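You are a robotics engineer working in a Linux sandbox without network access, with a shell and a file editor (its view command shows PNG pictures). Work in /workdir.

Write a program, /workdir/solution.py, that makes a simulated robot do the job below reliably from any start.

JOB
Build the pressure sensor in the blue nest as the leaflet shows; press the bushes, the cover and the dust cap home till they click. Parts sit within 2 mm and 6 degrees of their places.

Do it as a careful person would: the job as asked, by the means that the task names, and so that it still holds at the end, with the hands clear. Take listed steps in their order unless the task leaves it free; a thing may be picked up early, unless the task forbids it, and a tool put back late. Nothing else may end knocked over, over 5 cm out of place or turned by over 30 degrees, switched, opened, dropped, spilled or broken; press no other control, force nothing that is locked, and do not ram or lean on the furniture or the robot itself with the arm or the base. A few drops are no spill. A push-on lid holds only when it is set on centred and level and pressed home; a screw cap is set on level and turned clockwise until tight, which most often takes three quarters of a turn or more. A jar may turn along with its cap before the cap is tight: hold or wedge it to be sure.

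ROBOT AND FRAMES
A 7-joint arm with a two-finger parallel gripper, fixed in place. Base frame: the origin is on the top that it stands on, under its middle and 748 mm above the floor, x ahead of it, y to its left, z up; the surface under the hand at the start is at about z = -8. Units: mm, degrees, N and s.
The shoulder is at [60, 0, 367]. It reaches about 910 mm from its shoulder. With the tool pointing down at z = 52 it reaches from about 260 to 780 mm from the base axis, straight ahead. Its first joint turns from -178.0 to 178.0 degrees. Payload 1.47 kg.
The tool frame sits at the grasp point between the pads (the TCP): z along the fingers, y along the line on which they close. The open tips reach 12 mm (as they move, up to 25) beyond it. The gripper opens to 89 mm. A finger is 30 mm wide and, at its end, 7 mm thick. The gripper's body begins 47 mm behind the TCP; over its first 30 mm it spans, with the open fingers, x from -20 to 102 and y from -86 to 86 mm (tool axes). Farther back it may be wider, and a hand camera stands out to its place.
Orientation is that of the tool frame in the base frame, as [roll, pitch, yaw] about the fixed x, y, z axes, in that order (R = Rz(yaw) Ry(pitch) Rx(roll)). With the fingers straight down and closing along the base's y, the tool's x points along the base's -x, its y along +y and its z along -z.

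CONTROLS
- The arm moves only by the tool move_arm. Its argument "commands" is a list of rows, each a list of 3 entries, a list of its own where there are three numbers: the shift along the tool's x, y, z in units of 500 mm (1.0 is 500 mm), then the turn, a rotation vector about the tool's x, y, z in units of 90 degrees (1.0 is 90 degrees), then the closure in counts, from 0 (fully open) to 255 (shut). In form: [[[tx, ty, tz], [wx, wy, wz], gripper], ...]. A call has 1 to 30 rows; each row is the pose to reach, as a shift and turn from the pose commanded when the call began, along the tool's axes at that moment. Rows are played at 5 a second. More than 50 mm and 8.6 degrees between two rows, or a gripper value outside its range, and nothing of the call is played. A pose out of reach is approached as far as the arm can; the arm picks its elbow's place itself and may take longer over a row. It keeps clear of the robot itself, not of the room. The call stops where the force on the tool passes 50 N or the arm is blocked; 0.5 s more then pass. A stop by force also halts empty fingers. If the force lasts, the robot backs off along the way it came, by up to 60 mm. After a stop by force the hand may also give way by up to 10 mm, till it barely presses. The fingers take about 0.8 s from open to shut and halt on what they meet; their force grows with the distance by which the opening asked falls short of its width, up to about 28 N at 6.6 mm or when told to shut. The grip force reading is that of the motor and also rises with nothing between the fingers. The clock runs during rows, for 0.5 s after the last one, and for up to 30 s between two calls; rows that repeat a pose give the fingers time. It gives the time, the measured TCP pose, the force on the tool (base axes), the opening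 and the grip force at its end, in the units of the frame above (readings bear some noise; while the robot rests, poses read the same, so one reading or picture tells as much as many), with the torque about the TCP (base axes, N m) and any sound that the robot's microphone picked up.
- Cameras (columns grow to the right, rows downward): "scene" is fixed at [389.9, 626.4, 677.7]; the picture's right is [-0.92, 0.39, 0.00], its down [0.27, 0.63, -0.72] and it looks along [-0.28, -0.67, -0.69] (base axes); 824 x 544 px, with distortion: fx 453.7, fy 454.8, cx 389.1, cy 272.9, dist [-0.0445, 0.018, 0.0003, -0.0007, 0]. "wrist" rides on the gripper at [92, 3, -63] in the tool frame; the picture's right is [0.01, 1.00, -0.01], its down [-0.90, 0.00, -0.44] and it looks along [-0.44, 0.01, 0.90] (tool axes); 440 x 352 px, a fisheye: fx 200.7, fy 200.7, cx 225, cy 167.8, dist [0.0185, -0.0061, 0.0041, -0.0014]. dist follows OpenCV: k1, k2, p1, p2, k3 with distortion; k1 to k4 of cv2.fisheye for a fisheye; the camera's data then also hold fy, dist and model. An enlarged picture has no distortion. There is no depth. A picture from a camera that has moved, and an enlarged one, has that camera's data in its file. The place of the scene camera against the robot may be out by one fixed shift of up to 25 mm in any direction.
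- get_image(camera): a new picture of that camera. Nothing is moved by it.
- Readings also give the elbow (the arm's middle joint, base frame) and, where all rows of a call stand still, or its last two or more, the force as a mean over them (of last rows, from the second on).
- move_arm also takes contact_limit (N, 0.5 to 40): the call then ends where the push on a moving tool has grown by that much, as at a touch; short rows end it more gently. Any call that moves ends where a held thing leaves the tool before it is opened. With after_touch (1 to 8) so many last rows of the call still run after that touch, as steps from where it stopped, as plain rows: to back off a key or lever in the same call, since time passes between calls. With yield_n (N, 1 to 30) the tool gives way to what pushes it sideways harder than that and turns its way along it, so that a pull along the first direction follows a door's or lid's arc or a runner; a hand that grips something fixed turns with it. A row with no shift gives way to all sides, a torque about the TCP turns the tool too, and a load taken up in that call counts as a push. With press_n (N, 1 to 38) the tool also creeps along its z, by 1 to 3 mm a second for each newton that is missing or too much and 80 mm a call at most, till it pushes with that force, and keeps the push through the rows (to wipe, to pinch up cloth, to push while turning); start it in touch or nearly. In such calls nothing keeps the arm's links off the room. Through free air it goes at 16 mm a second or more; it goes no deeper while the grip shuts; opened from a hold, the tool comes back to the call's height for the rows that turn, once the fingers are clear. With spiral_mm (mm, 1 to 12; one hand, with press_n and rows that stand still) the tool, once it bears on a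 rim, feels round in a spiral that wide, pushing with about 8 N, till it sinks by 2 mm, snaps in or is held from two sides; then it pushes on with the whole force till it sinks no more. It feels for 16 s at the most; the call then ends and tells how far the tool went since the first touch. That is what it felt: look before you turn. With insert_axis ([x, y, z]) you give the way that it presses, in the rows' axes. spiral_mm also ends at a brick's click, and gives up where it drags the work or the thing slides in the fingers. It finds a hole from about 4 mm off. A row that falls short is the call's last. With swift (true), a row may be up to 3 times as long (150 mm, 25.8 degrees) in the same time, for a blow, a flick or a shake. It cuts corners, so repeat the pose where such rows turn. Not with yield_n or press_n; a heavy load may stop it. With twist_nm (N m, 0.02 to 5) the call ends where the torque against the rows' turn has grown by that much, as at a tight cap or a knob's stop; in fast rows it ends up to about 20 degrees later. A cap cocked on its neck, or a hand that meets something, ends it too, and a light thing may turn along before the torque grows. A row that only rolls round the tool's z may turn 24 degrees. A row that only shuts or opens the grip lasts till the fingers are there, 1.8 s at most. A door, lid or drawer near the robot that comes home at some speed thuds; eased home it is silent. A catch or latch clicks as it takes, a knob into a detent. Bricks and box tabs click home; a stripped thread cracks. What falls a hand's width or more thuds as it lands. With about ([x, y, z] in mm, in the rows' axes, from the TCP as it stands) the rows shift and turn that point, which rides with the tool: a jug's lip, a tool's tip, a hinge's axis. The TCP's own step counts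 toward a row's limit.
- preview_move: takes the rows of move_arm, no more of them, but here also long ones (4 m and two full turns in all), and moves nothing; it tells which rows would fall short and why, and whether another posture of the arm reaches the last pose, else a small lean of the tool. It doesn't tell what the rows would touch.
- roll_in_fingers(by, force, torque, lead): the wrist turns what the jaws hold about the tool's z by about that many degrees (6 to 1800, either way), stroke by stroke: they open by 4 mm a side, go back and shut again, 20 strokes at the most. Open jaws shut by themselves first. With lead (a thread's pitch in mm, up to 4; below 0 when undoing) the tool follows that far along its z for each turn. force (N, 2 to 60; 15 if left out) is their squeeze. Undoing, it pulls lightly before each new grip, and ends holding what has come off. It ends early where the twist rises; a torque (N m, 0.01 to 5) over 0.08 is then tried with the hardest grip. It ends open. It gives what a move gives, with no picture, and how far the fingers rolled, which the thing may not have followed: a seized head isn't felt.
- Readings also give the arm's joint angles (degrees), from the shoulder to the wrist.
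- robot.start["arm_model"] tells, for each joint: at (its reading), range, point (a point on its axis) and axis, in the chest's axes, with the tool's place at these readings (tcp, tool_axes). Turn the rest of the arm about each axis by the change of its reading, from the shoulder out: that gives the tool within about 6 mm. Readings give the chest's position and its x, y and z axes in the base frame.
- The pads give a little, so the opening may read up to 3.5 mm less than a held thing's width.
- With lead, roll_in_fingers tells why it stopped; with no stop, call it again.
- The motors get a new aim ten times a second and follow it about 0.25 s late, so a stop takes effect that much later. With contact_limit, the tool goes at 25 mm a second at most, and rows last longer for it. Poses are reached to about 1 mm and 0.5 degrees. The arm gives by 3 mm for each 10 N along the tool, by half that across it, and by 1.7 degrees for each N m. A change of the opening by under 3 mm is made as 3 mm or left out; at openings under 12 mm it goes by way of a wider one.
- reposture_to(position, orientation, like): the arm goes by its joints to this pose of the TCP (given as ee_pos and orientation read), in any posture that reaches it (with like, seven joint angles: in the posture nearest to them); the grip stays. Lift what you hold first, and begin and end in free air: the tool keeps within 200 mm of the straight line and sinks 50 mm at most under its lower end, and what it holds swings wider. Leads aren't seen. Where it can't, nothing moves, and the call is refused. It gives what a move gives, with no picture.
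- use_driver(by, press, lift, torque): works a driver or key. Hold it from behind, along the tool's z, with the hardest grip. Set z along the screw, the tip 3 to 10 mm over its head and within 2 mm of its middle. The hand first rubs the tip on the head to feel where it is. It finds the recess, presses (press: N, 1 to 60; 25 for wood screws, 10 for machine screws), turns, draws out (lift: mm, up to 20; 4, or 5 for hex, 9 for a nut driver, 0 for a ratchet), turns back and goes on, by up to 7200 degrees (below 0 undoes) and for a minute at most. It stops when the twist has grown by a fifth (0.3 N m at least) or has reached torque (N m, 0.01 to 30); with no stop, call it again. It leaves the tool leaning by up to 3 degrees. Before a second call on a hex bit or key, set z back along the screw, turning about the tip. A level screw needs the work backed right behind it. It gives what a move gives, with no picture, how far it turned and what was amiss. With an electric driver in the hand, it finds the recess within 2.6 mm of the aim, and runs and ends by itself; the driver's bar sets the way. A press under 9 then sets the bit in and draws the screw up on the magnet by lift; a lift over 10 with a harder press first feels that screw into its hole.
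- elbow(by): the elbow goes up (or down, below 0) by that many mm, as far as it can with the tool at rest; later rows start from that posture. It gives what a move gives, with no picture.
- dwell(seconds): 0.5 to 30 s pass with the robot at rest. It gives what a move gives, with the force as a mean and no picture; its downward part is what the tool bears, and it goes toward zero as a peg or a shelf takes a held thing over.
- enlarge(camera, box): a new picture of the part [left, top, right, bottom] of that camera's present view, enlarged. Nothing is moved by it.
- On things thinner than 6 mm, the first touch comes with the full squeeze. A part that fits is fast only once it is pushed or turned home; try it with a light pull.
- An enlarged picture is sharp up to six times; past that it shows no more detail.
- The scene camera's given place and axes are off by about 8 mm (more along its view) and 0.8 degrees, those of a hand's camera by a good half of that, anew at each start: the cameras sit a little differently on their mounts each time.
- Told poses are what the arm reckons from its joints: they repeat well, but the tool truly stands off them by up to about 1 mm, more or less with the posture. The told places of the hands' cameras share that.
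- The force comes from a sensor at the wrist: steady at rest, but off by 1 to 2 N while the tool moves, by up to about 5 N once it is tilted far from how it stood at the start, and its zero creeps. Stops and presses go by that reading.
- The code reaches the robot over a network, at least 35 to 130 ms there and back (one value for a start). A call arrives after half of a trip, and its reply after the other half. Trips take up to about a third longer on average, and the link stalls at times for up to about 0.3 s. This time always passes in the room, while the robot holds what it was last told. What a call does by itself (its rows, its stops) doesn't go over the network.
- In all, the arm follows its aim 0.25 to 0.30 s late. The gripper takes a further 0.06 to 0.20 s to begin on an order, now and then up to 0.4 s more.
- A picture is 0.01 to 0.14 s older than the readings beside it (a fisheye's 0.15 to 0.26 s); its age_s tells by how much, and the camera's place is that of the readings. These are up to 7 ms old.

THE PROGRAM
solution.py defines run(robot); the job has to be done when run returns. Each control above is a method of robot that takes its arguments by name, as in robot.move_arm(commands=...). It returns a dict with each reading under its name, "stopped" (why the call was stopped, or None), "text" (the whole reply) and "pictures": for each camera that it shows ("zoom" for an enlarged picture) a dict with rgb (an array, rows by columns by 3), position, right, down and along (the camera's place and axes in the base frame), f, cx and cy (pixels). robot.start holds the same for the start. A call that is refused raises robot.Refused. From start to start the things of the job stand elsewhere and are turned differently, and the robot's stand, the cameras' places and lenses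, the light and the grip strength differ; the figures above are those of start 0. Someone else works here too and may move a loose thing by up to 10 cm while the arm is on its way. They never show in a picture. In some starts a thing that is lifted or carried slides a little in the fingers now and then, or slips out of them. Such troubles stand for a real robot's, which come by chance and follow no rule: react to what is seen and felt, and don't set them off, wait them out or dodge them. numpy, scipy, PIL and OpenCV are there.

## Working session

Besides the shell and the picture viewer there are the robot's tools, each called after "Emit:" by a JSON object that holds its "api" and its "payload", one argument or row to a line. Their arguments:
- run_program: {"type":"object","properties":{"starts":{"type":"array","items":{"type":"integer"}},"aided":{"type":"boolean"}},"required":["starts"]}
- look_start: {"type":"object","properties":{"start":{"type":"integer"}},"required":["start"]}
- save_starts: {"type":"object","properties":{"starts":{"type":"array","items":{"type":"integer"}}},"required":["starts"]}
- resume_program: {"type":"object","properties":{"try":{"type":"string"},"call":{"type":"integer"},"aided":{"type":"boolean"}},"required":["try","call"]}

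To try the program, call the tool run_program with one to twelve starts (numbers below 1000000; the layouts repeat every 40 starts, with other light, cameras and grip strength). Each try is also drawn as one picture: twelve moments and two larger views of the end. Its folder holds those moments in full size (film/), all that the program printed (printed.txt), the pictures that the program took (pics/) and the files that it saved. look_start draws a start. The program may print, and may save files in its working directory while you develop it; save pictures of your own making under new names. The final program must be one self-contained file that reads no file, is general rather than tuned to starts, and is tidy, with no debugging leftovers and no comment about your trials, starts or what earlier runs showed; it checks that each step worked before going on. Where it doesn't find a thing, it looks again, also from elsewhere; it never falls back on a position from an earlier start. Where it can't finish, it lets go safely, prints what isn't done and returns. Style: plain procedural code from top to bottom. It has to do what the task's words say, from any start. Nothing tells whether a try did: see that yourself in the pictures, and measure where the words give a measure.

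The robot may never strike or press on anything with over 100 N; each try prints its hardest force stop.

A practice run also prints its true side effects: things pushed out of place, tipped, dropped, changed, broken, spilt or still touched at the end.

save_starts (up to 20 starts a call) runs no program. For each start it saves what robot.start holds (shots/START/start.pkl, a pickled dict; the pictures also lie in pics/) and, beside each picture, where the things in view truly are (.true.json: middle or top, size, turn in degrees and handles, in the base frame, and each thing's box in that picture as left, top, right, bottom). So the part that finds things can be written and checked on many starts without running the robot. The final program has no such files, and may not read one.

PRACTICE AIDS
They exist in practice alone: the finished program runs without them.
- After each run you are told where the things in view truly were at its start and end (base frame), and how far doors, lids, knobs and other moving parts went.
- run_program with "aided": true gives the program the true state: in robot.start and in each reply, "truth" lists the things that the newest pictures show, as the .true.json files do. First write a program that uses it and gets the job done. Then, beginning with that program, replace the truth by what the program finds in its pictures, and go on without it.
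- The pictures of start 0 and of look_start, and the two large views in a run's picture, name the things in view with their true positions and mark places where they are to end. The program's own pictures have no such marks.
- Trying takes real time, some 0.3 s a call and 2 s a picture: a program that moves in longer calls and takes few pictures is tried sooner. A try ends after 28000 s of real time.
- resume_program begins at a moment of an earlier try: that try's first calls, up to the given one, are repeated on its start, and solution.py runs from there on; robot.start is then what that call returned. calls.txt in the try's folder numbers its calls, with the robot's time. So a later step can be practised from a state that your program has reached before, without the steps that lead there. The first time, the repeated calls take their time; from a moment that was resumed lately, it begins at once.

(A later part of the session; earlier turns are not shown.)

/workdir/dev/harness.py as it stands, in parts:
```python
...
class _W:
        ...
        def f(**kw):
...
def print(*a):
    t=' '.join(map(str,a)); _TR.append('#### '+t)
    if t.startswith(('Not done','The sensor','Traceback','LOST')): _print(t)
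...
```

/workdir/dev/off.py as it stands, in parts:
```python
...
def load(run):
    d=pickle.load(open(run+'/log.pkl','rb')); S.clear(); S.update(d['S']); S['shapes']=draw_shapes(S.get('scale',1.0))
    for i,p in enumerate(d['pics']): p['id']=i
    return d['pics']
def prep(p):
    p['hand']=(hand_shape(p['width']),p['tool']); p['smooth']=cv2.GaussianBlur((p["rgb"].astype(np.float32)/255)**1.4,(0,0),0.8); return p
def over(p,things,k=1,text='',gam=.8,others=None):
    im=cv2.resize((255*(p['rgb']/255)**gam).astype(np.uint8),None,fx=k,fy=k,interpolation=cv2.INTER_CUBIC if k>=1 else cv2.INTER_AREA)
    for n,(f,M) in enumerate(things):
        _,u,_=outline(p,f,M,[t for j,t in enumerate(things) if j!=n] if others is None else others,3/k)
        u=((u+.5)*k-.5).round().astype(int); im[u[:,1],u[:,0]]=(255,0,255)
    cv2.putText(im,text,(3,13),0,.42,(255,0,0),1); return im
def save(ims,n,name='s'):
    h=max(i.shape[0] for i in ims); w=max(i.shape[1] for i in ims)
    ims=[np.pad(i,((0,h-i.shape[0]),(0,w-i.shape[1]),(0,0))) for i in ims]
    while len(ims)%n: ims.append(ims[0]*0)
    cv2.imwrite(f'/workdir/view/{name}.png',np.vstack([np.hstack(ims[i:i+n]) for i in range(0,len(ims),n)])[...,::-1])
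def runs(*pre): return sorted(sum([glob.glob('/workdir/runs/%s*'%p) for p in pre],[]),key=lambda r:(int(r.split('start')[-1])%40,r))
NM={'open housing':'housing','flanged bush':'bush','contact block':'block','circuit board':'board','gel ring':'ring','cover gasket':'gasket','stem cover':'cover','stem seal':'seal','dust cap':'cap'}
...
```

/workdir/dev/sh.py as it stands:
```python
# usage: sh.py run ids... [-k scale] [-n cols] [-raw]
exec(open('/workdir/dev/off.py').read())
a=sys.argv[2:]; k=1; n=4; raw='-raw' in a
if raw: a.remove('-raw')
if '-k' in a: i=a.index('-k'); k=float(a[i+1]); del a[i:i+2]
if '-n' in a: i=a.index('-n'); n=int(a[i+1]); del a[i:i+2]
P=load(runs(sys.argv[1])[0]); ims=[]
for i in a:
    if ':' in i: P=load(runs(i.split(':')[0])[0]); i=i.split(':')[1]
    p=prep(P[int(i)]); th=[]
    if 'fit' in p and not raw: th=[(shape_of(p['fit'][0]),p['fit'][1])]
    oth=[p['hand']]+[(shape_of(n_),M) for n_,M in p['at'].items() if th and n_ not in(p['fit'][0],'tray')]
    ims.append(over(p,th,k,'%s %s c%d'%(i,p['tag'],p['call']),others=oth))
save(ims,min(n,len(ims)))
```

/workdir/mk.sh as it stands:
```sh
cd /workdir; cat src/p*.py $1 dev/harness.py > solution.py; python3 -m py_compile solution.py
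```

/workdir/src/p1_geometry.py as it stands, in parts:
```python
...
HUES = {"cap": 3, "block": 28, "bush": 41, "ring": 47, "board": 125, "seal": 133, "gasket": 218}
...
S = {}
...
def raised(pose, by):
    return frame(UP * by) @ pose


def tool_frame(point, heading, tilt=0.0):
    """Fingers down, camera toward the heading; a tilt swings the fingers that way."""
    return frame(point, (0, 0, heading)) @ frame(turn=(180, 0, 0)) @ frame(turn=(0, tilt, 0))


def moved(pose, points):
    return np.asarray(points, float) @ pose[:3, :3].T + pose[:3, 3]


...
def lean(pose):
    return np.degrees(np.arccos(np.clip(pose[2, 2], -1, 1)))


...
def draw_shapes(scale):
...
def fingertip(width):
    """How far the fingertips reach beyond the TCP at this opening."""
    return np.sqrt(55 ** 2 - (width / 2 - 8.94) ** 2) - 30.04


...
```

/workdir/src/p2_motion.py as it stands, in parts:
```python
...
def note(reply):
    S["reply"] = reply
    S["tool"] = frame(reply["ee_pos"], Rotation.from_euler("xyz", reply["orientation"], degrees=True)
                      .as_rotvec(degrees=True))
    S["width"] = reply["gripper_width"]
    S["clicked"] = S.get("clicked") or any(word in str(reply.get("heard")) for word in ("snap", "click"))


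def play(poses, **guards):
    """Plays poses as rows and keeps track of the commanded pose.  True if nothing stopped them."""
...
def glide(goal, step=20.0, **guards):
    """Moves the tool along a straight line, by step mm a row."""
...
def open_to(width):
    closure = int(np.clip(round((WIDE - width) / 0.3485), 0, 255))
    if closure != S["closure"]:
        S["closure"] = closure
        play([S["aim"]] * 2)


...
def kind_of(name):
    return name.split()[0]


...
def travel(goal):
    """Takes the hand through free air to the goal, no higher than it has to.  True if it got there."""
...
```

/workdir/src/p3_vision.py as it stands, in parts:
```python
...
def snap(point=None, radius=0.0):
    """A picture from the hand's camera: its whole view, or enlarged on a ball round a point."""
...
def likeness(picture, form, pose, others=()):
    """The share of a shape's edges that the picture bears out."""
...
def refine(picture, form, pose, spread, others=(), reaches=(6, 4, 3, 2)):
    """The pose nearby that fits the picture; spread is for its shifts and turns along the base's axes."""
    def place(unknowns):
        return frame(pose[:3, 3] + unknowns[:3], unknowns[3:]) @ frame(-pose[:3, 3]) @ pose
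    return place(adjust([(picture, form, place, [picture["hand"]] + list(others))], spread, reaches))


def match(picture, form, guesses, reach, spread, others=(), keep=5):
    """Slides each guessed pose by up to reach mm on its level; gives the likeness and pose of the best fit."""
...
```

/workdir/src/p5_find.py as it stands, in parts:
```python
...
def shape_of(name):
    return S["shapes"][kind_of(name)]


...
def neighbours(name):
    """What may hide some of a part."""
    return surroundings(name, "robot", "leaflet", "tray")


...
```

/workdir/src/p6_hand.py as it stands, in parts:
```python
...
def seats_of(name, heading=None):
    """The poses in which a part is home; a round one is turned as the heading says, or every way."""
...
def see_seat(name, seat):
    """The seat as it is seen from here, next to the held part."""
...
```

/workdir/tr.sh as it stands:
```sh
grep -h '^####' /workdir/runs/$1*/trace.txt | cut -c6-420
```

View /workdir/view/s.png

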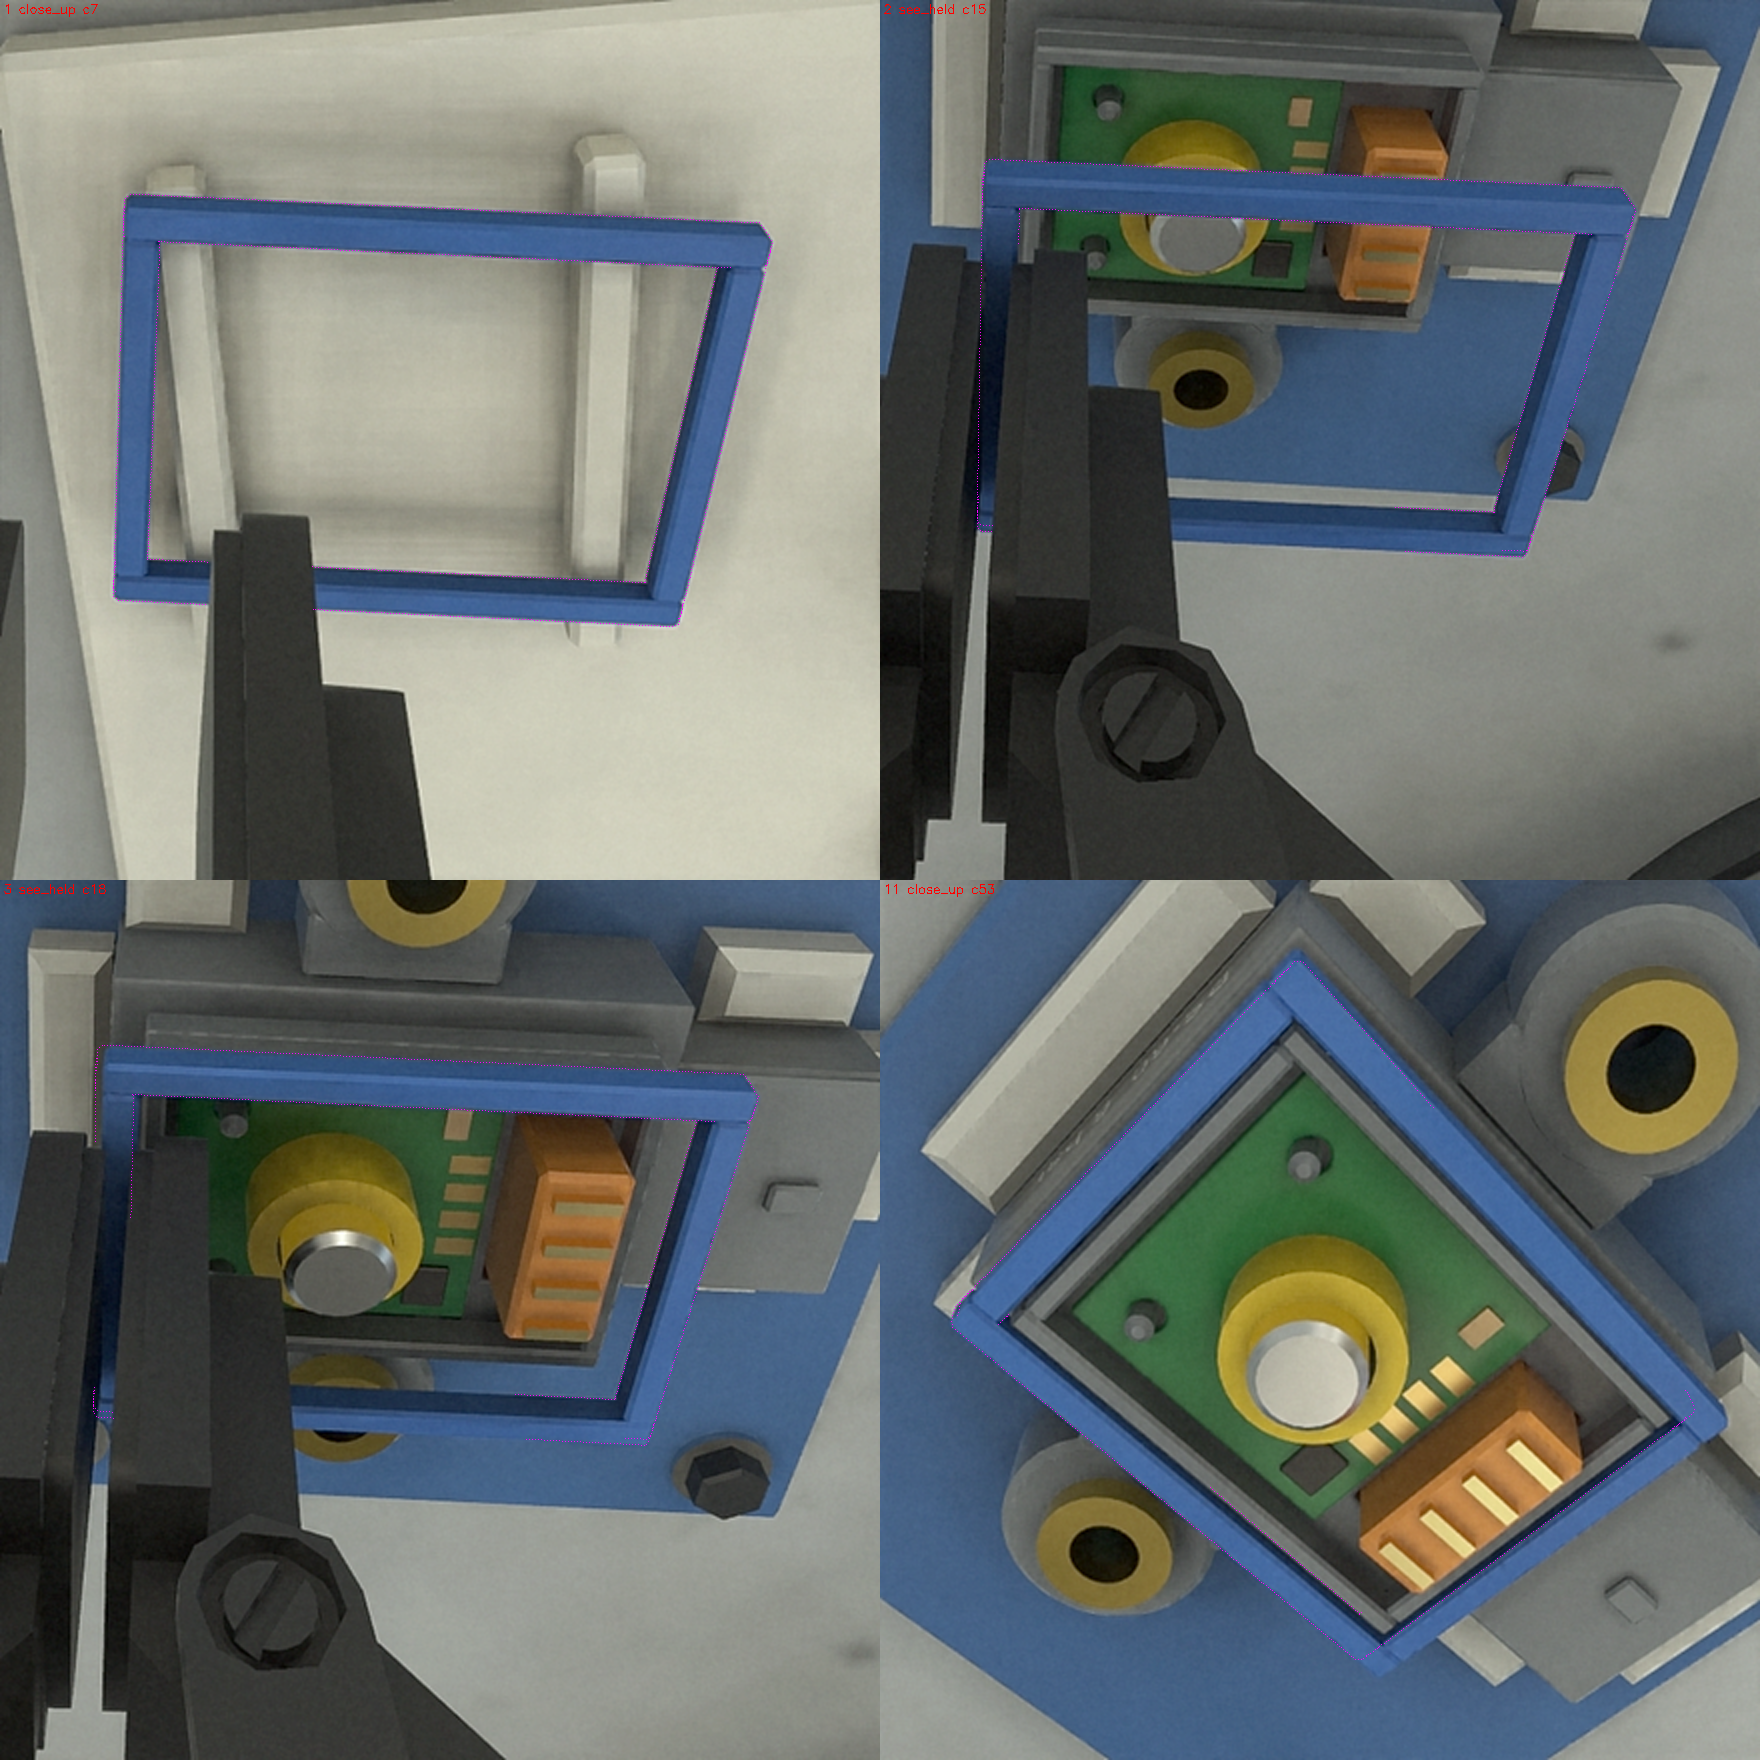

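```bash
cd /workdir && head -3 runs/019*/calls.txt; tail -2 runs/019*/calls.txt; cat > dev/t1.py <<'E'
exec(open('/workdir/dev/off.py').read())
P=load(runs('019')[0])
def chroma(p):
    s=p['smooth']; q=dict(p); c=(s+0.004)/(s.sum(2,keepdims=True)+0.012); q['smooth']=c.astype(np.float32); q.pop('field',None); return q
ims=[]
for i in (3,5,8,11):
    p=prep(P[i]); S['at']=p['at']; f=shape_of('gasket')
    M=p['tool']@p['grasp'] if p['held'] else p['at']['gasket']; oth=[] if p['held'] else neighbours('gasket')
    t=[t for t in p['truth'] if t['name']=='cover gasket'][0]
    for nm,q,re in (('small',p,(3,2,2)),('big',p,(10,8,6,4,3,2)),('chroma',chroma(p),(16,16,10,6,4))):
        A=refine(q,f,M,(2,2,3,4,4,4),oth,re); A=refine(p,f,A,(2,2,3,4,4,4),oth,(3,2))
        print(i,nm,likeness(p,f,A,oth).__round__(2),moved(A,f['middle'])-t['centre'],lean(A).round(1),t.get('tilt'))
    q=chroma(p); q['rgb']=(np.clip(q['smooth']*1.5,0,1)*255).astype(np.uint8); ims.append(over(q,[(f,A)],1,others=oth)); ims.append(over(p,[(f,A)],1,others=oth))
save(ims,4)
E
python3 dev/t1.py
```

```text
1 1.0 s move_arm
2 4.5 s reposture_to
3 5.3 s move_arm
361 445.1 s enlarge
362 445.3 s enlarge
3 small 0.87 [-1.09 -0.04 -0.7 ] 0.0 0
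3 big 0.87 [-1.09 -0.04 -0.7 ] 0.0 0
3 chroma 0.86 [-1.09 -0.04 -0.71] 0.0 0
5 small 0.44 [-0.25  0.12 -7.73] 1.0 0
5 big 0.76 [ 2.35  0.11 -5.21] 2.6 0
5 chroma 0.63 [-0.21 -1.94 -7.56] 6.0 0
8 small 0.57 [-5.47  2.43 -7.68] 0.8 0
8 big 0.87 [-3.38  0.95 -6.9 ] 4.8 0
8 chroma 0.92 [-0.49  0.14 -0.52] 0.1 0
11 small 0.86 [-3.96  0.98 -5.66] 4.8 0
11 big 0.86 [-3.98  0.96 -5.69] 4.8 0
11 chroma 0.86 [-5.83  2.18 -9.33] 2.5 0
```

View /workdir/view/s.png

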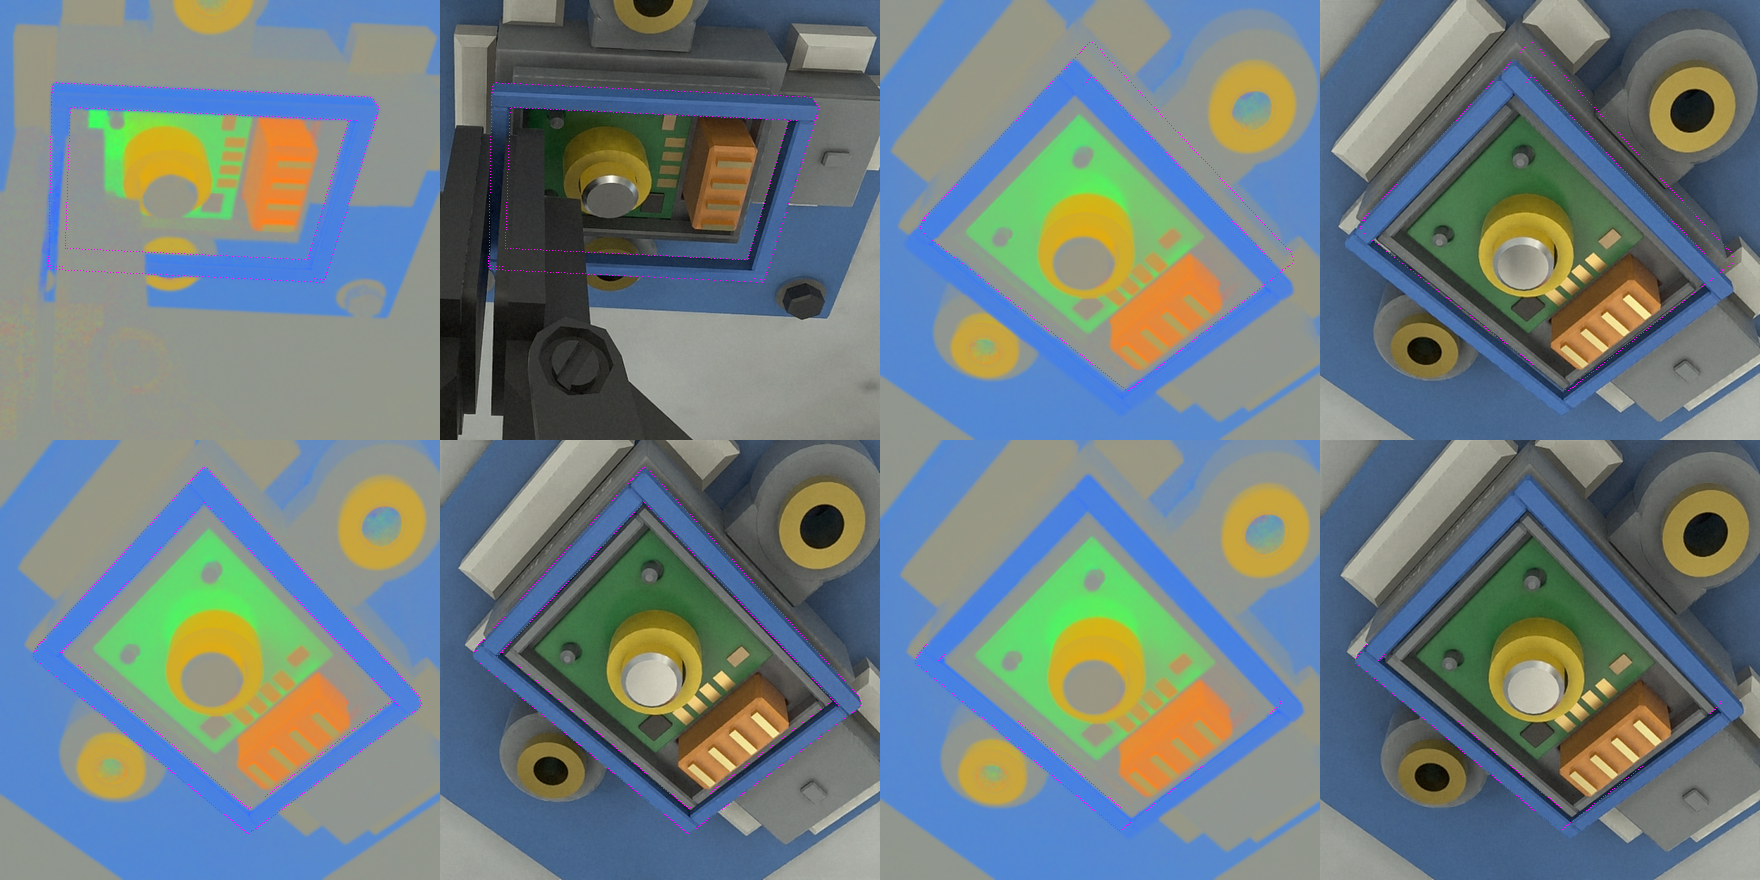

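```bash
cd /workdir && python3 - <<'E'
exec(open('/workdir/dev/off.py').read())
P=load(runs('019')[0])
for i in (3,5,8,11):
    print([ (t['centre'],t['foot_top_z'],t.get('tilt'),t['yaw'],t.get('size')) for t in P[i]['truth'] if t['name'] in('cover gasket','open housing')])
print(S['at']['housing'][:3,3],S['scale'])
E
cat > /tmp/x.py <<'E'
def last(robot,run):
    S.update(_pk.load(open('/workdir/runs/%s/log.pkl'%run,'rb'))['S']); S.update(robot=robot,shapes=draw_shapes(S['scale'])); note(robot.start)
def run(robot):
    last(robot,'019_start49')
    seat=seats_of('gasket')[0]; k=S['scale']
    tool=seat@tool_frame((0,0,4*k+fingertip(44*k)),90)
    open_to(44*k); travel(raised(tool,30)); glide(raised(tool,12))
    tool=see_seat('gasket',seat)@inv(seat)@tool
    glide(raised(tool,10)); glide(raised(tool,-3),1.2,contact_limit=3)
    for f in (5,10,15,20,25,30):
        play([S['aim']]*8,press_n=f); print(f,(inv(tool)@S['tool'])[:3,3].round(2),S['reply']['ft_force'],S['reply']['torque'],S['width'])
        snap(seat[:3,3],50); print([t['centre'] for t in _W.truth if t['name']=='cover gasket'])
        if (inv(tool)@S['tool'])[2,3]>-1: break
    glide(raised(tool,45))
E
sh mk.sh /tmp/x.py
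```

```text
[([318.0, -6.0, 14.0], [3.0, 26.0], 0, -42.0, [98.0, 83.0, 23.0]), ([327.0, 3.0, 32.0], [30.0, 34.0], 0, -42.0, [46.0, 59.0, 4.0])]
[([318.0, -6.0, 14.0], [3.0, 26.0], 0, -42.0, [98.0, 83.0, 23.0]), ([326.0, 3.0, 27.0], [25.0, 29.0], 0, -42.0, [46.0, 59.0, 4.0])]
[([318.0, -6.0, 14.0], [3.0, 26.0], 0, -42.0, [98.0, 83.0, 23.0]), ([326.0, 3.0, 26.0], [24.0, 28.0], 0, -42.0, [46.0, 59.0, 4.0])]
[([318.0, -6.0, 14.0], [3.0, 26.0], 0, -42.0, [98.0, 83.0, 23.0]), ([327.0, 3.0, 25.0], [23.0, 27.0], 0, -42.0, [46.0, 59.0, 4.0])]
[326.03   3.13   2.67] 0.9238618675745478
```

Emit:
{"api": "resume_program", "payload": {
  "try": "019_start49",
  "call": 362,
  "aided": true
}}

```text
start 49: the program ran to its end; ended at 459 s after 12 calls; force stops 0; side effects: none; picture: runs/020_start49/film.png
truly, at the start (base frame, mm): open housing middle [232.0, 213.0, 3.0], turned 2.0 degrees; contact block middle [349.0, 108.0, 0.0], turned 121.0 degrees; circuit board middle [432.0, 40.0, -2.0], turned 75.0 degrees; gel ring middle [534.0, -252.0, 9.0], turned -33.0 degrees; cover gasket middle [633.0, -239.0, 7.0], turned -41.0 degrees; stem seal middle [573.0, -277.0, 7.0], turned -46.0 degrees; stem cover middle [38.0, 287.0, 13.0], turned -142.0 degrees; flanged bush middle [404.0, -67.0, 0.0], turned -146.0 degrees; flanged bush middle [301.0, -249.0, 0.0], turned 162.0 degrees; dust cap middle [610.0, -44.0, -1.0], turned 40.0 degrees; leaflet middle [605.0, 236.0, 124.0], turned -40.0 degrees; kitting board middle [554.0, -219.0, 0.0], turned -33.0 degrees
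truly, at the end (base frame, mm): open housing middle [318.0, -6.0, 14.0], turned -42.0 degrees; contact block middle [315.0, -10.0, 23.0], turned 138.0 degrees; circuit board middle [330.0, 7.0, 28.0], turned -42.0 degrees; gel ring middle [330.0, 6.0, 26.0], turned 48.0 degrees; cover gasket middle [327.0, 3.0, 19.0], turned -42.0 degrees; stem seal middle [573.0, -277.0, 7.0], turned -46.0 degrees; stem cover middle [38.0, 287.0, 13.0], turned -142.0 degrees; flanged bush middle [299.0, 28.0, 12.0], turned -173.0 degrees; flanged bush middle [354.0, -22.0, 12.0], turned 156.0 degrees; dust cap middle [610.0, -44.0, -1.0], turned 40.0 degrees; kitting board middle [554.0, -219.0, 0.0], turned -33.0 degrees; leaflet middle [605.0, 236.0, 124.0], turned -40.0 degrees
real 25 cpu 0
```

```bash
cd /workdir && sh tr.sh 020; python3 dev/sh.py 020 1 2 -k 2 -n 2
```

```text
  seat 0 [-0.78  0.23  0.35] -0.33 0.67
5 [ 0.3   0.17 -6.43] [0.1, 0.0, 3.4] [0.0, -0.01, 0.02] 40.8
[[327.0, 3.0, 25.0]]
10 [ 0.3   0.17 -5.53] [-1.0, -0.4, 8.4] [-0.02, 0.02, 0.05] 41.3
[[327.0, 3.0, 25.0]]
15 [ 0.84  0.62 -0.03] [-2.4, 0.0, 14.5] [0.03, 0.11, 0.04] 42.1
[[327.0, 3.0, 19.0]]
   ! 12 [325.7, 2.1, 81.7] stopped in row 3: the held thing left the tool; the commanded pose is now the measured one None
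```

View /workdir/view/s.png

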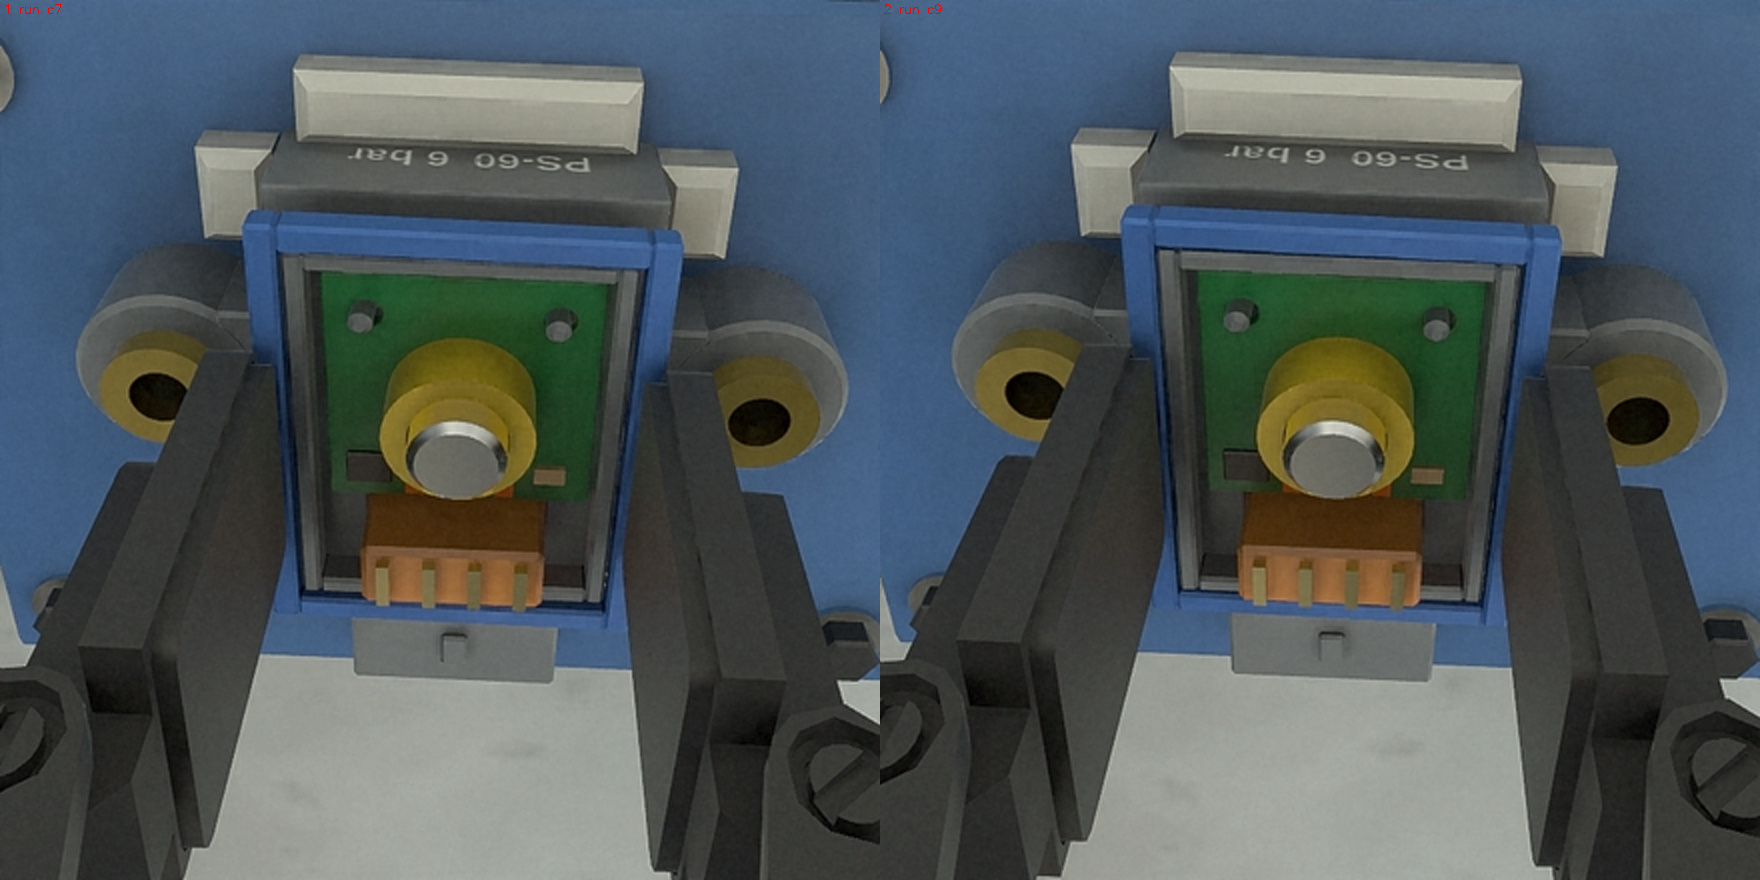

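```bash
cd /workdir && cat > dev/t1.py <<'E'
exec(open('/workdir/dev/off.py').read())
P=load(runs('019')[0])
def chroma(p,w=0.75):
    s=p['smooth']; q=dict(p); c=(s+0.004)/(s.sum(2,keepdims=True)+0.012)**w; q['smooth']=c.astype(np.float32); q.pop('field',None); return q
ims=[]
for i in (5,8,11):
    p=prep(P[i]); S['at']=p['at']; f=shape_of('gasket'); oth=neighbours('gasket')
    t=[t for t in p['truth'] if t['name']=='cover gasket'][0]
    seat=seats_of('gasket')[0]
    for nm,q in (('int',p),('chroma',chroma(p)),('chroma1',chroma(p,1))):
      for hs in ((0,),(0,4.5,9),(0,3,6,9)):
        sh,A=match(q,f,[raised(seat,h) for h in hs],8,(2,2,3,4,4,4),oth)
        A=refine(q,f,A,(2,2,3,4,4,4),oth,(10,8,6,4)); A=refine(p,f,A,(2,2,3,4,4,4),oth,(3,2))
        print(i,nm,hs,round(sh,2),likeness(p,f,A,oth).__round__(2),moved(A,f['middle'])-t['centre'],lean(A).round(1),t.get('tilt'))
E
python3 dev/t1.py
```

```text
5 int (0,) 0.9 0.9 [-3.22  0.99 -5.44] 4.0 0
5 int (0, 4.5, 9) 0.9 0.9 [-3.22  0.99 -5.44] 4.0 0
5 int (0, 3, 6, 9) 0.9 0.9 [-3.22  0.99 -5.44] 4.0 0
5 chroma (0,) 0.95 0.89 [-0.71 -0.02  0.22] 0.3 0
5 chroma (0, 4.5, 9) 0.95 0.9 [-0.71 -0.02  0.21] 0.3 0
5 chroma (0, 3, 6, 9) 0.95 0.9 [-0.71 -0.02  0.21] 0.3 0
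5 chroma1 (0,) 0.94 0.89 [-0.71 -0.02  0.21] 0.3 0
5 chroma1 (0, 4.5, 9) 0.94 0.89 [-0.71 -0.02  0.22] 0.3 0
5 chroma1 (0, 3, 6, 9) 0.94 0.89 [-0.71 -0.02  0.22] 0.3 0
8 int (0,) 0.88 0.91 [-2.79  1.13 -5.91] 4.9 0
8 int (0, 4.5, 9) 0.92 0.93 [-0.49  0.15 -0.52] 0.1 0
8 int (0, 3, 6, 9) 0.92 0.93 [-0.49  0.15 -0.52] 0.1 0
8 chroma (0,) 0.92 0.92 [-0.49  0.15 -0.51] 0.1 0
8 chroma (0, 4.5, 9) 0.92 0.92 [-0.49  0.14 -0.51] 0.1 0
8 chroma (0, 3, 6, 9) 0.92 0.92 [-0.49  0.14 -0.51] 0.1 0
8 chroma1 (0,) 0.79 0.92 [-0.49  0.15 -0.51] 0.1 0
8 chroma1 (0, 4.5, 9) 0.87 0.92 [-0.49  0.15 -0.51] 0.1 0
8 chroma1 (0, 3, 6, 9) 0.87 0.92 [-0.49  0.15 -0.51] 0.1 0
11 int (0,) 0.87 0.92 [-6.09  2.34 -8.61] 1.3 0
11 int (0, 4.5, 9) 0.87 0.92 [-6.09  2.34 -8.61] 1.3 0
11 int (0, 3, 6, 9) 0.87 0.92 [-6.09  2.34 -8.61] 1.3 0
11 chroma (0,) 0.88 0.88 [-1.2  -0.07  0.25] 0.1 0
11 chroma (0, 4.5, 9) 0.89 0.88 [-1.2  -0.07  0.25] 0.1 0
11 chroma (0, 3, 6, 9) 0.88 0.88 [-1.2  -0.07  0.25] 0.1 0
11 chroma1 (0,) 0.74 0.88 [-1.2  -0.07  0.26] 0.1 0
11 chroma1 (0, 4.5, 9) 0.83 0.88 [-1.21 -0.07  0.24] 0.2 0
11 chroma1 (0, 3, 6, 9) 0.83 0.88 [-1.21 -0.07  0.24] 0.2 0
```

```bash
cd /workdir && cat > dev/t1.py <<'E'
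exec(open('/workdir/dev/off.py').read())
def chroma(p,w=0.75):
    s=p['smooth']; q=dict(p); c=(s+0.004)/(s.sum(2,keepdims=True)+0.012)**w; q['smooth']=c.astype(np.float32); q.pop('field',None); return q
R={}
for r in runs('017','018','019'):
  P=load(r)
  for p in P:
    if 'fit' not in p or p['tag'] not in('close_up','see_held'): continue
    n,M=p['fit']; k=kind_of(n)
    if k not in HUES: continue
    p=prep(p); S['at']=p['at']; f=shape_of(n); oth=neighbours(n); q=chroma(p)
    ts=[t for t in p['truth'] if NM.get(t['name'])==k]
    if not ts: continue
    t=min(ts,key=lambda t:norm(t['centre']-M[:3,3]))
    A=refine(p,f,M,(2,2,3,4,4,4),oth,(4,3,2)); B=refine(q,f,M,(2,2,3,4,4,4),oth,(4,3,2))
    R.setdefault((k,p['tag'],r[-7:]),[]).append([(moved(A,f['middle'])-t['centre'])[2],(moved(B,f['middle'])-t['centre'])[2],likeness(p,f,A,oth),likeness(q,f,B,oth),lean(A),lean(B)])
for k,v in sorted(R.items()): print(k,len(v),np.median(v,0),np.std(v,0)[:2])
E
python3 dev/t1.py
```

```text
('block', 'close_up', 'start49') 11 [0.33 0.36 0.92 0.95 0.2  0.48] [0.82 0.9 ]
('block', 'close_up', 'start50') 8 [-0.13 -0.28  0.94  0.93  0.32  0.52] [0.14 0.22]
('block', 'see_held', 'start49') 2 [-0.35 -0.3   0.81  0.81  0.31  0.35] [0.22 0.43]
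('board', 'close_up', 'start49') 11 [ 0.43 -0.03  0.74  0.77  0.21  0.39] [0.95 0.76]
('board', 'close_up', 'start50') 8 [-0.36 -1.03  0.81  0.83  0.19  0.22] [0.49 0.47]
('board', 'see_held', 'start49') 2 [-0.74 -0.89  0.8   0.83  0.33  0.43] [0.14 0.22]
('bush', 'close_up', 'start40') 19 [0.8  0.69 0.97 0.89 0.43 0.31] [0.17 0.39]
('bush', 'close_up', 'start49') 25 [-0.01 -0.02  0.97  0.96  0.25  0.36] [0.29 0.37]
('bush', 'close_up', 'start50') 8 [ 0.53 -0.2   0.88  0.77  0.47  0.49] [0.27 0.45]
('bush', 'see_held', 'start40') 8 [0.09 0.24 0.71 0.7  0.43 0.55] [0.24 0.14]
('bush', 'see_held', 'start49') 4 [0.82 0.86 0.83 0.81 0.33 0.54] [0.15 0.38]
('cap', 'close_up', 'start49') 8 [ 0.07 -0.39  0.89  0.79  0.32  0.38] [0.19 0.31]
('cap', 'close_up', 'start50') 8 [-0.33 -0.89  0.86  0.77  0.27  0.33] [0.11 0.15]
('gasket', 'close_up', 'start49') 41 [-0.49 -0.86  0.98  0.98  0.16  0.42] [1.49 1.52]
('gasket', 'close_up', 'start50') 8 [-0.15 -0.58  0.97  0.98  0.19  0.43] [0.1 0.1]
('gasket', 'see_held', 'start49') 16 [-0.23 -0.66  0.89  0.92  0.22  0.67] [0.36 0.45]
('ring', 'close_up', 'start49') 11 [0.43 0.09 0.99 0.99 0.16 0.15] [0.22 0.45]
('ring', 'close_up', 'start50') 8 [ 0.03 -0.08  1.    0.99  0.26  0.27] [0.13 0.18]
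('ring', 'see_held', 'start49') 2 [-0.05 -0.12  0.78  0.74  0.07  0.14] [0.17 0.07]
('seal', 'close_up', 'start49') 8 [ 0.06 -0.99  0.97  1.    1.01  0.2 ] [0.34 0.4 ]
('seal', 'close_up', 'start50') 8 [-0.86 -1.78  1.    1.    0.29  0.26] [0.23 0.18]
```

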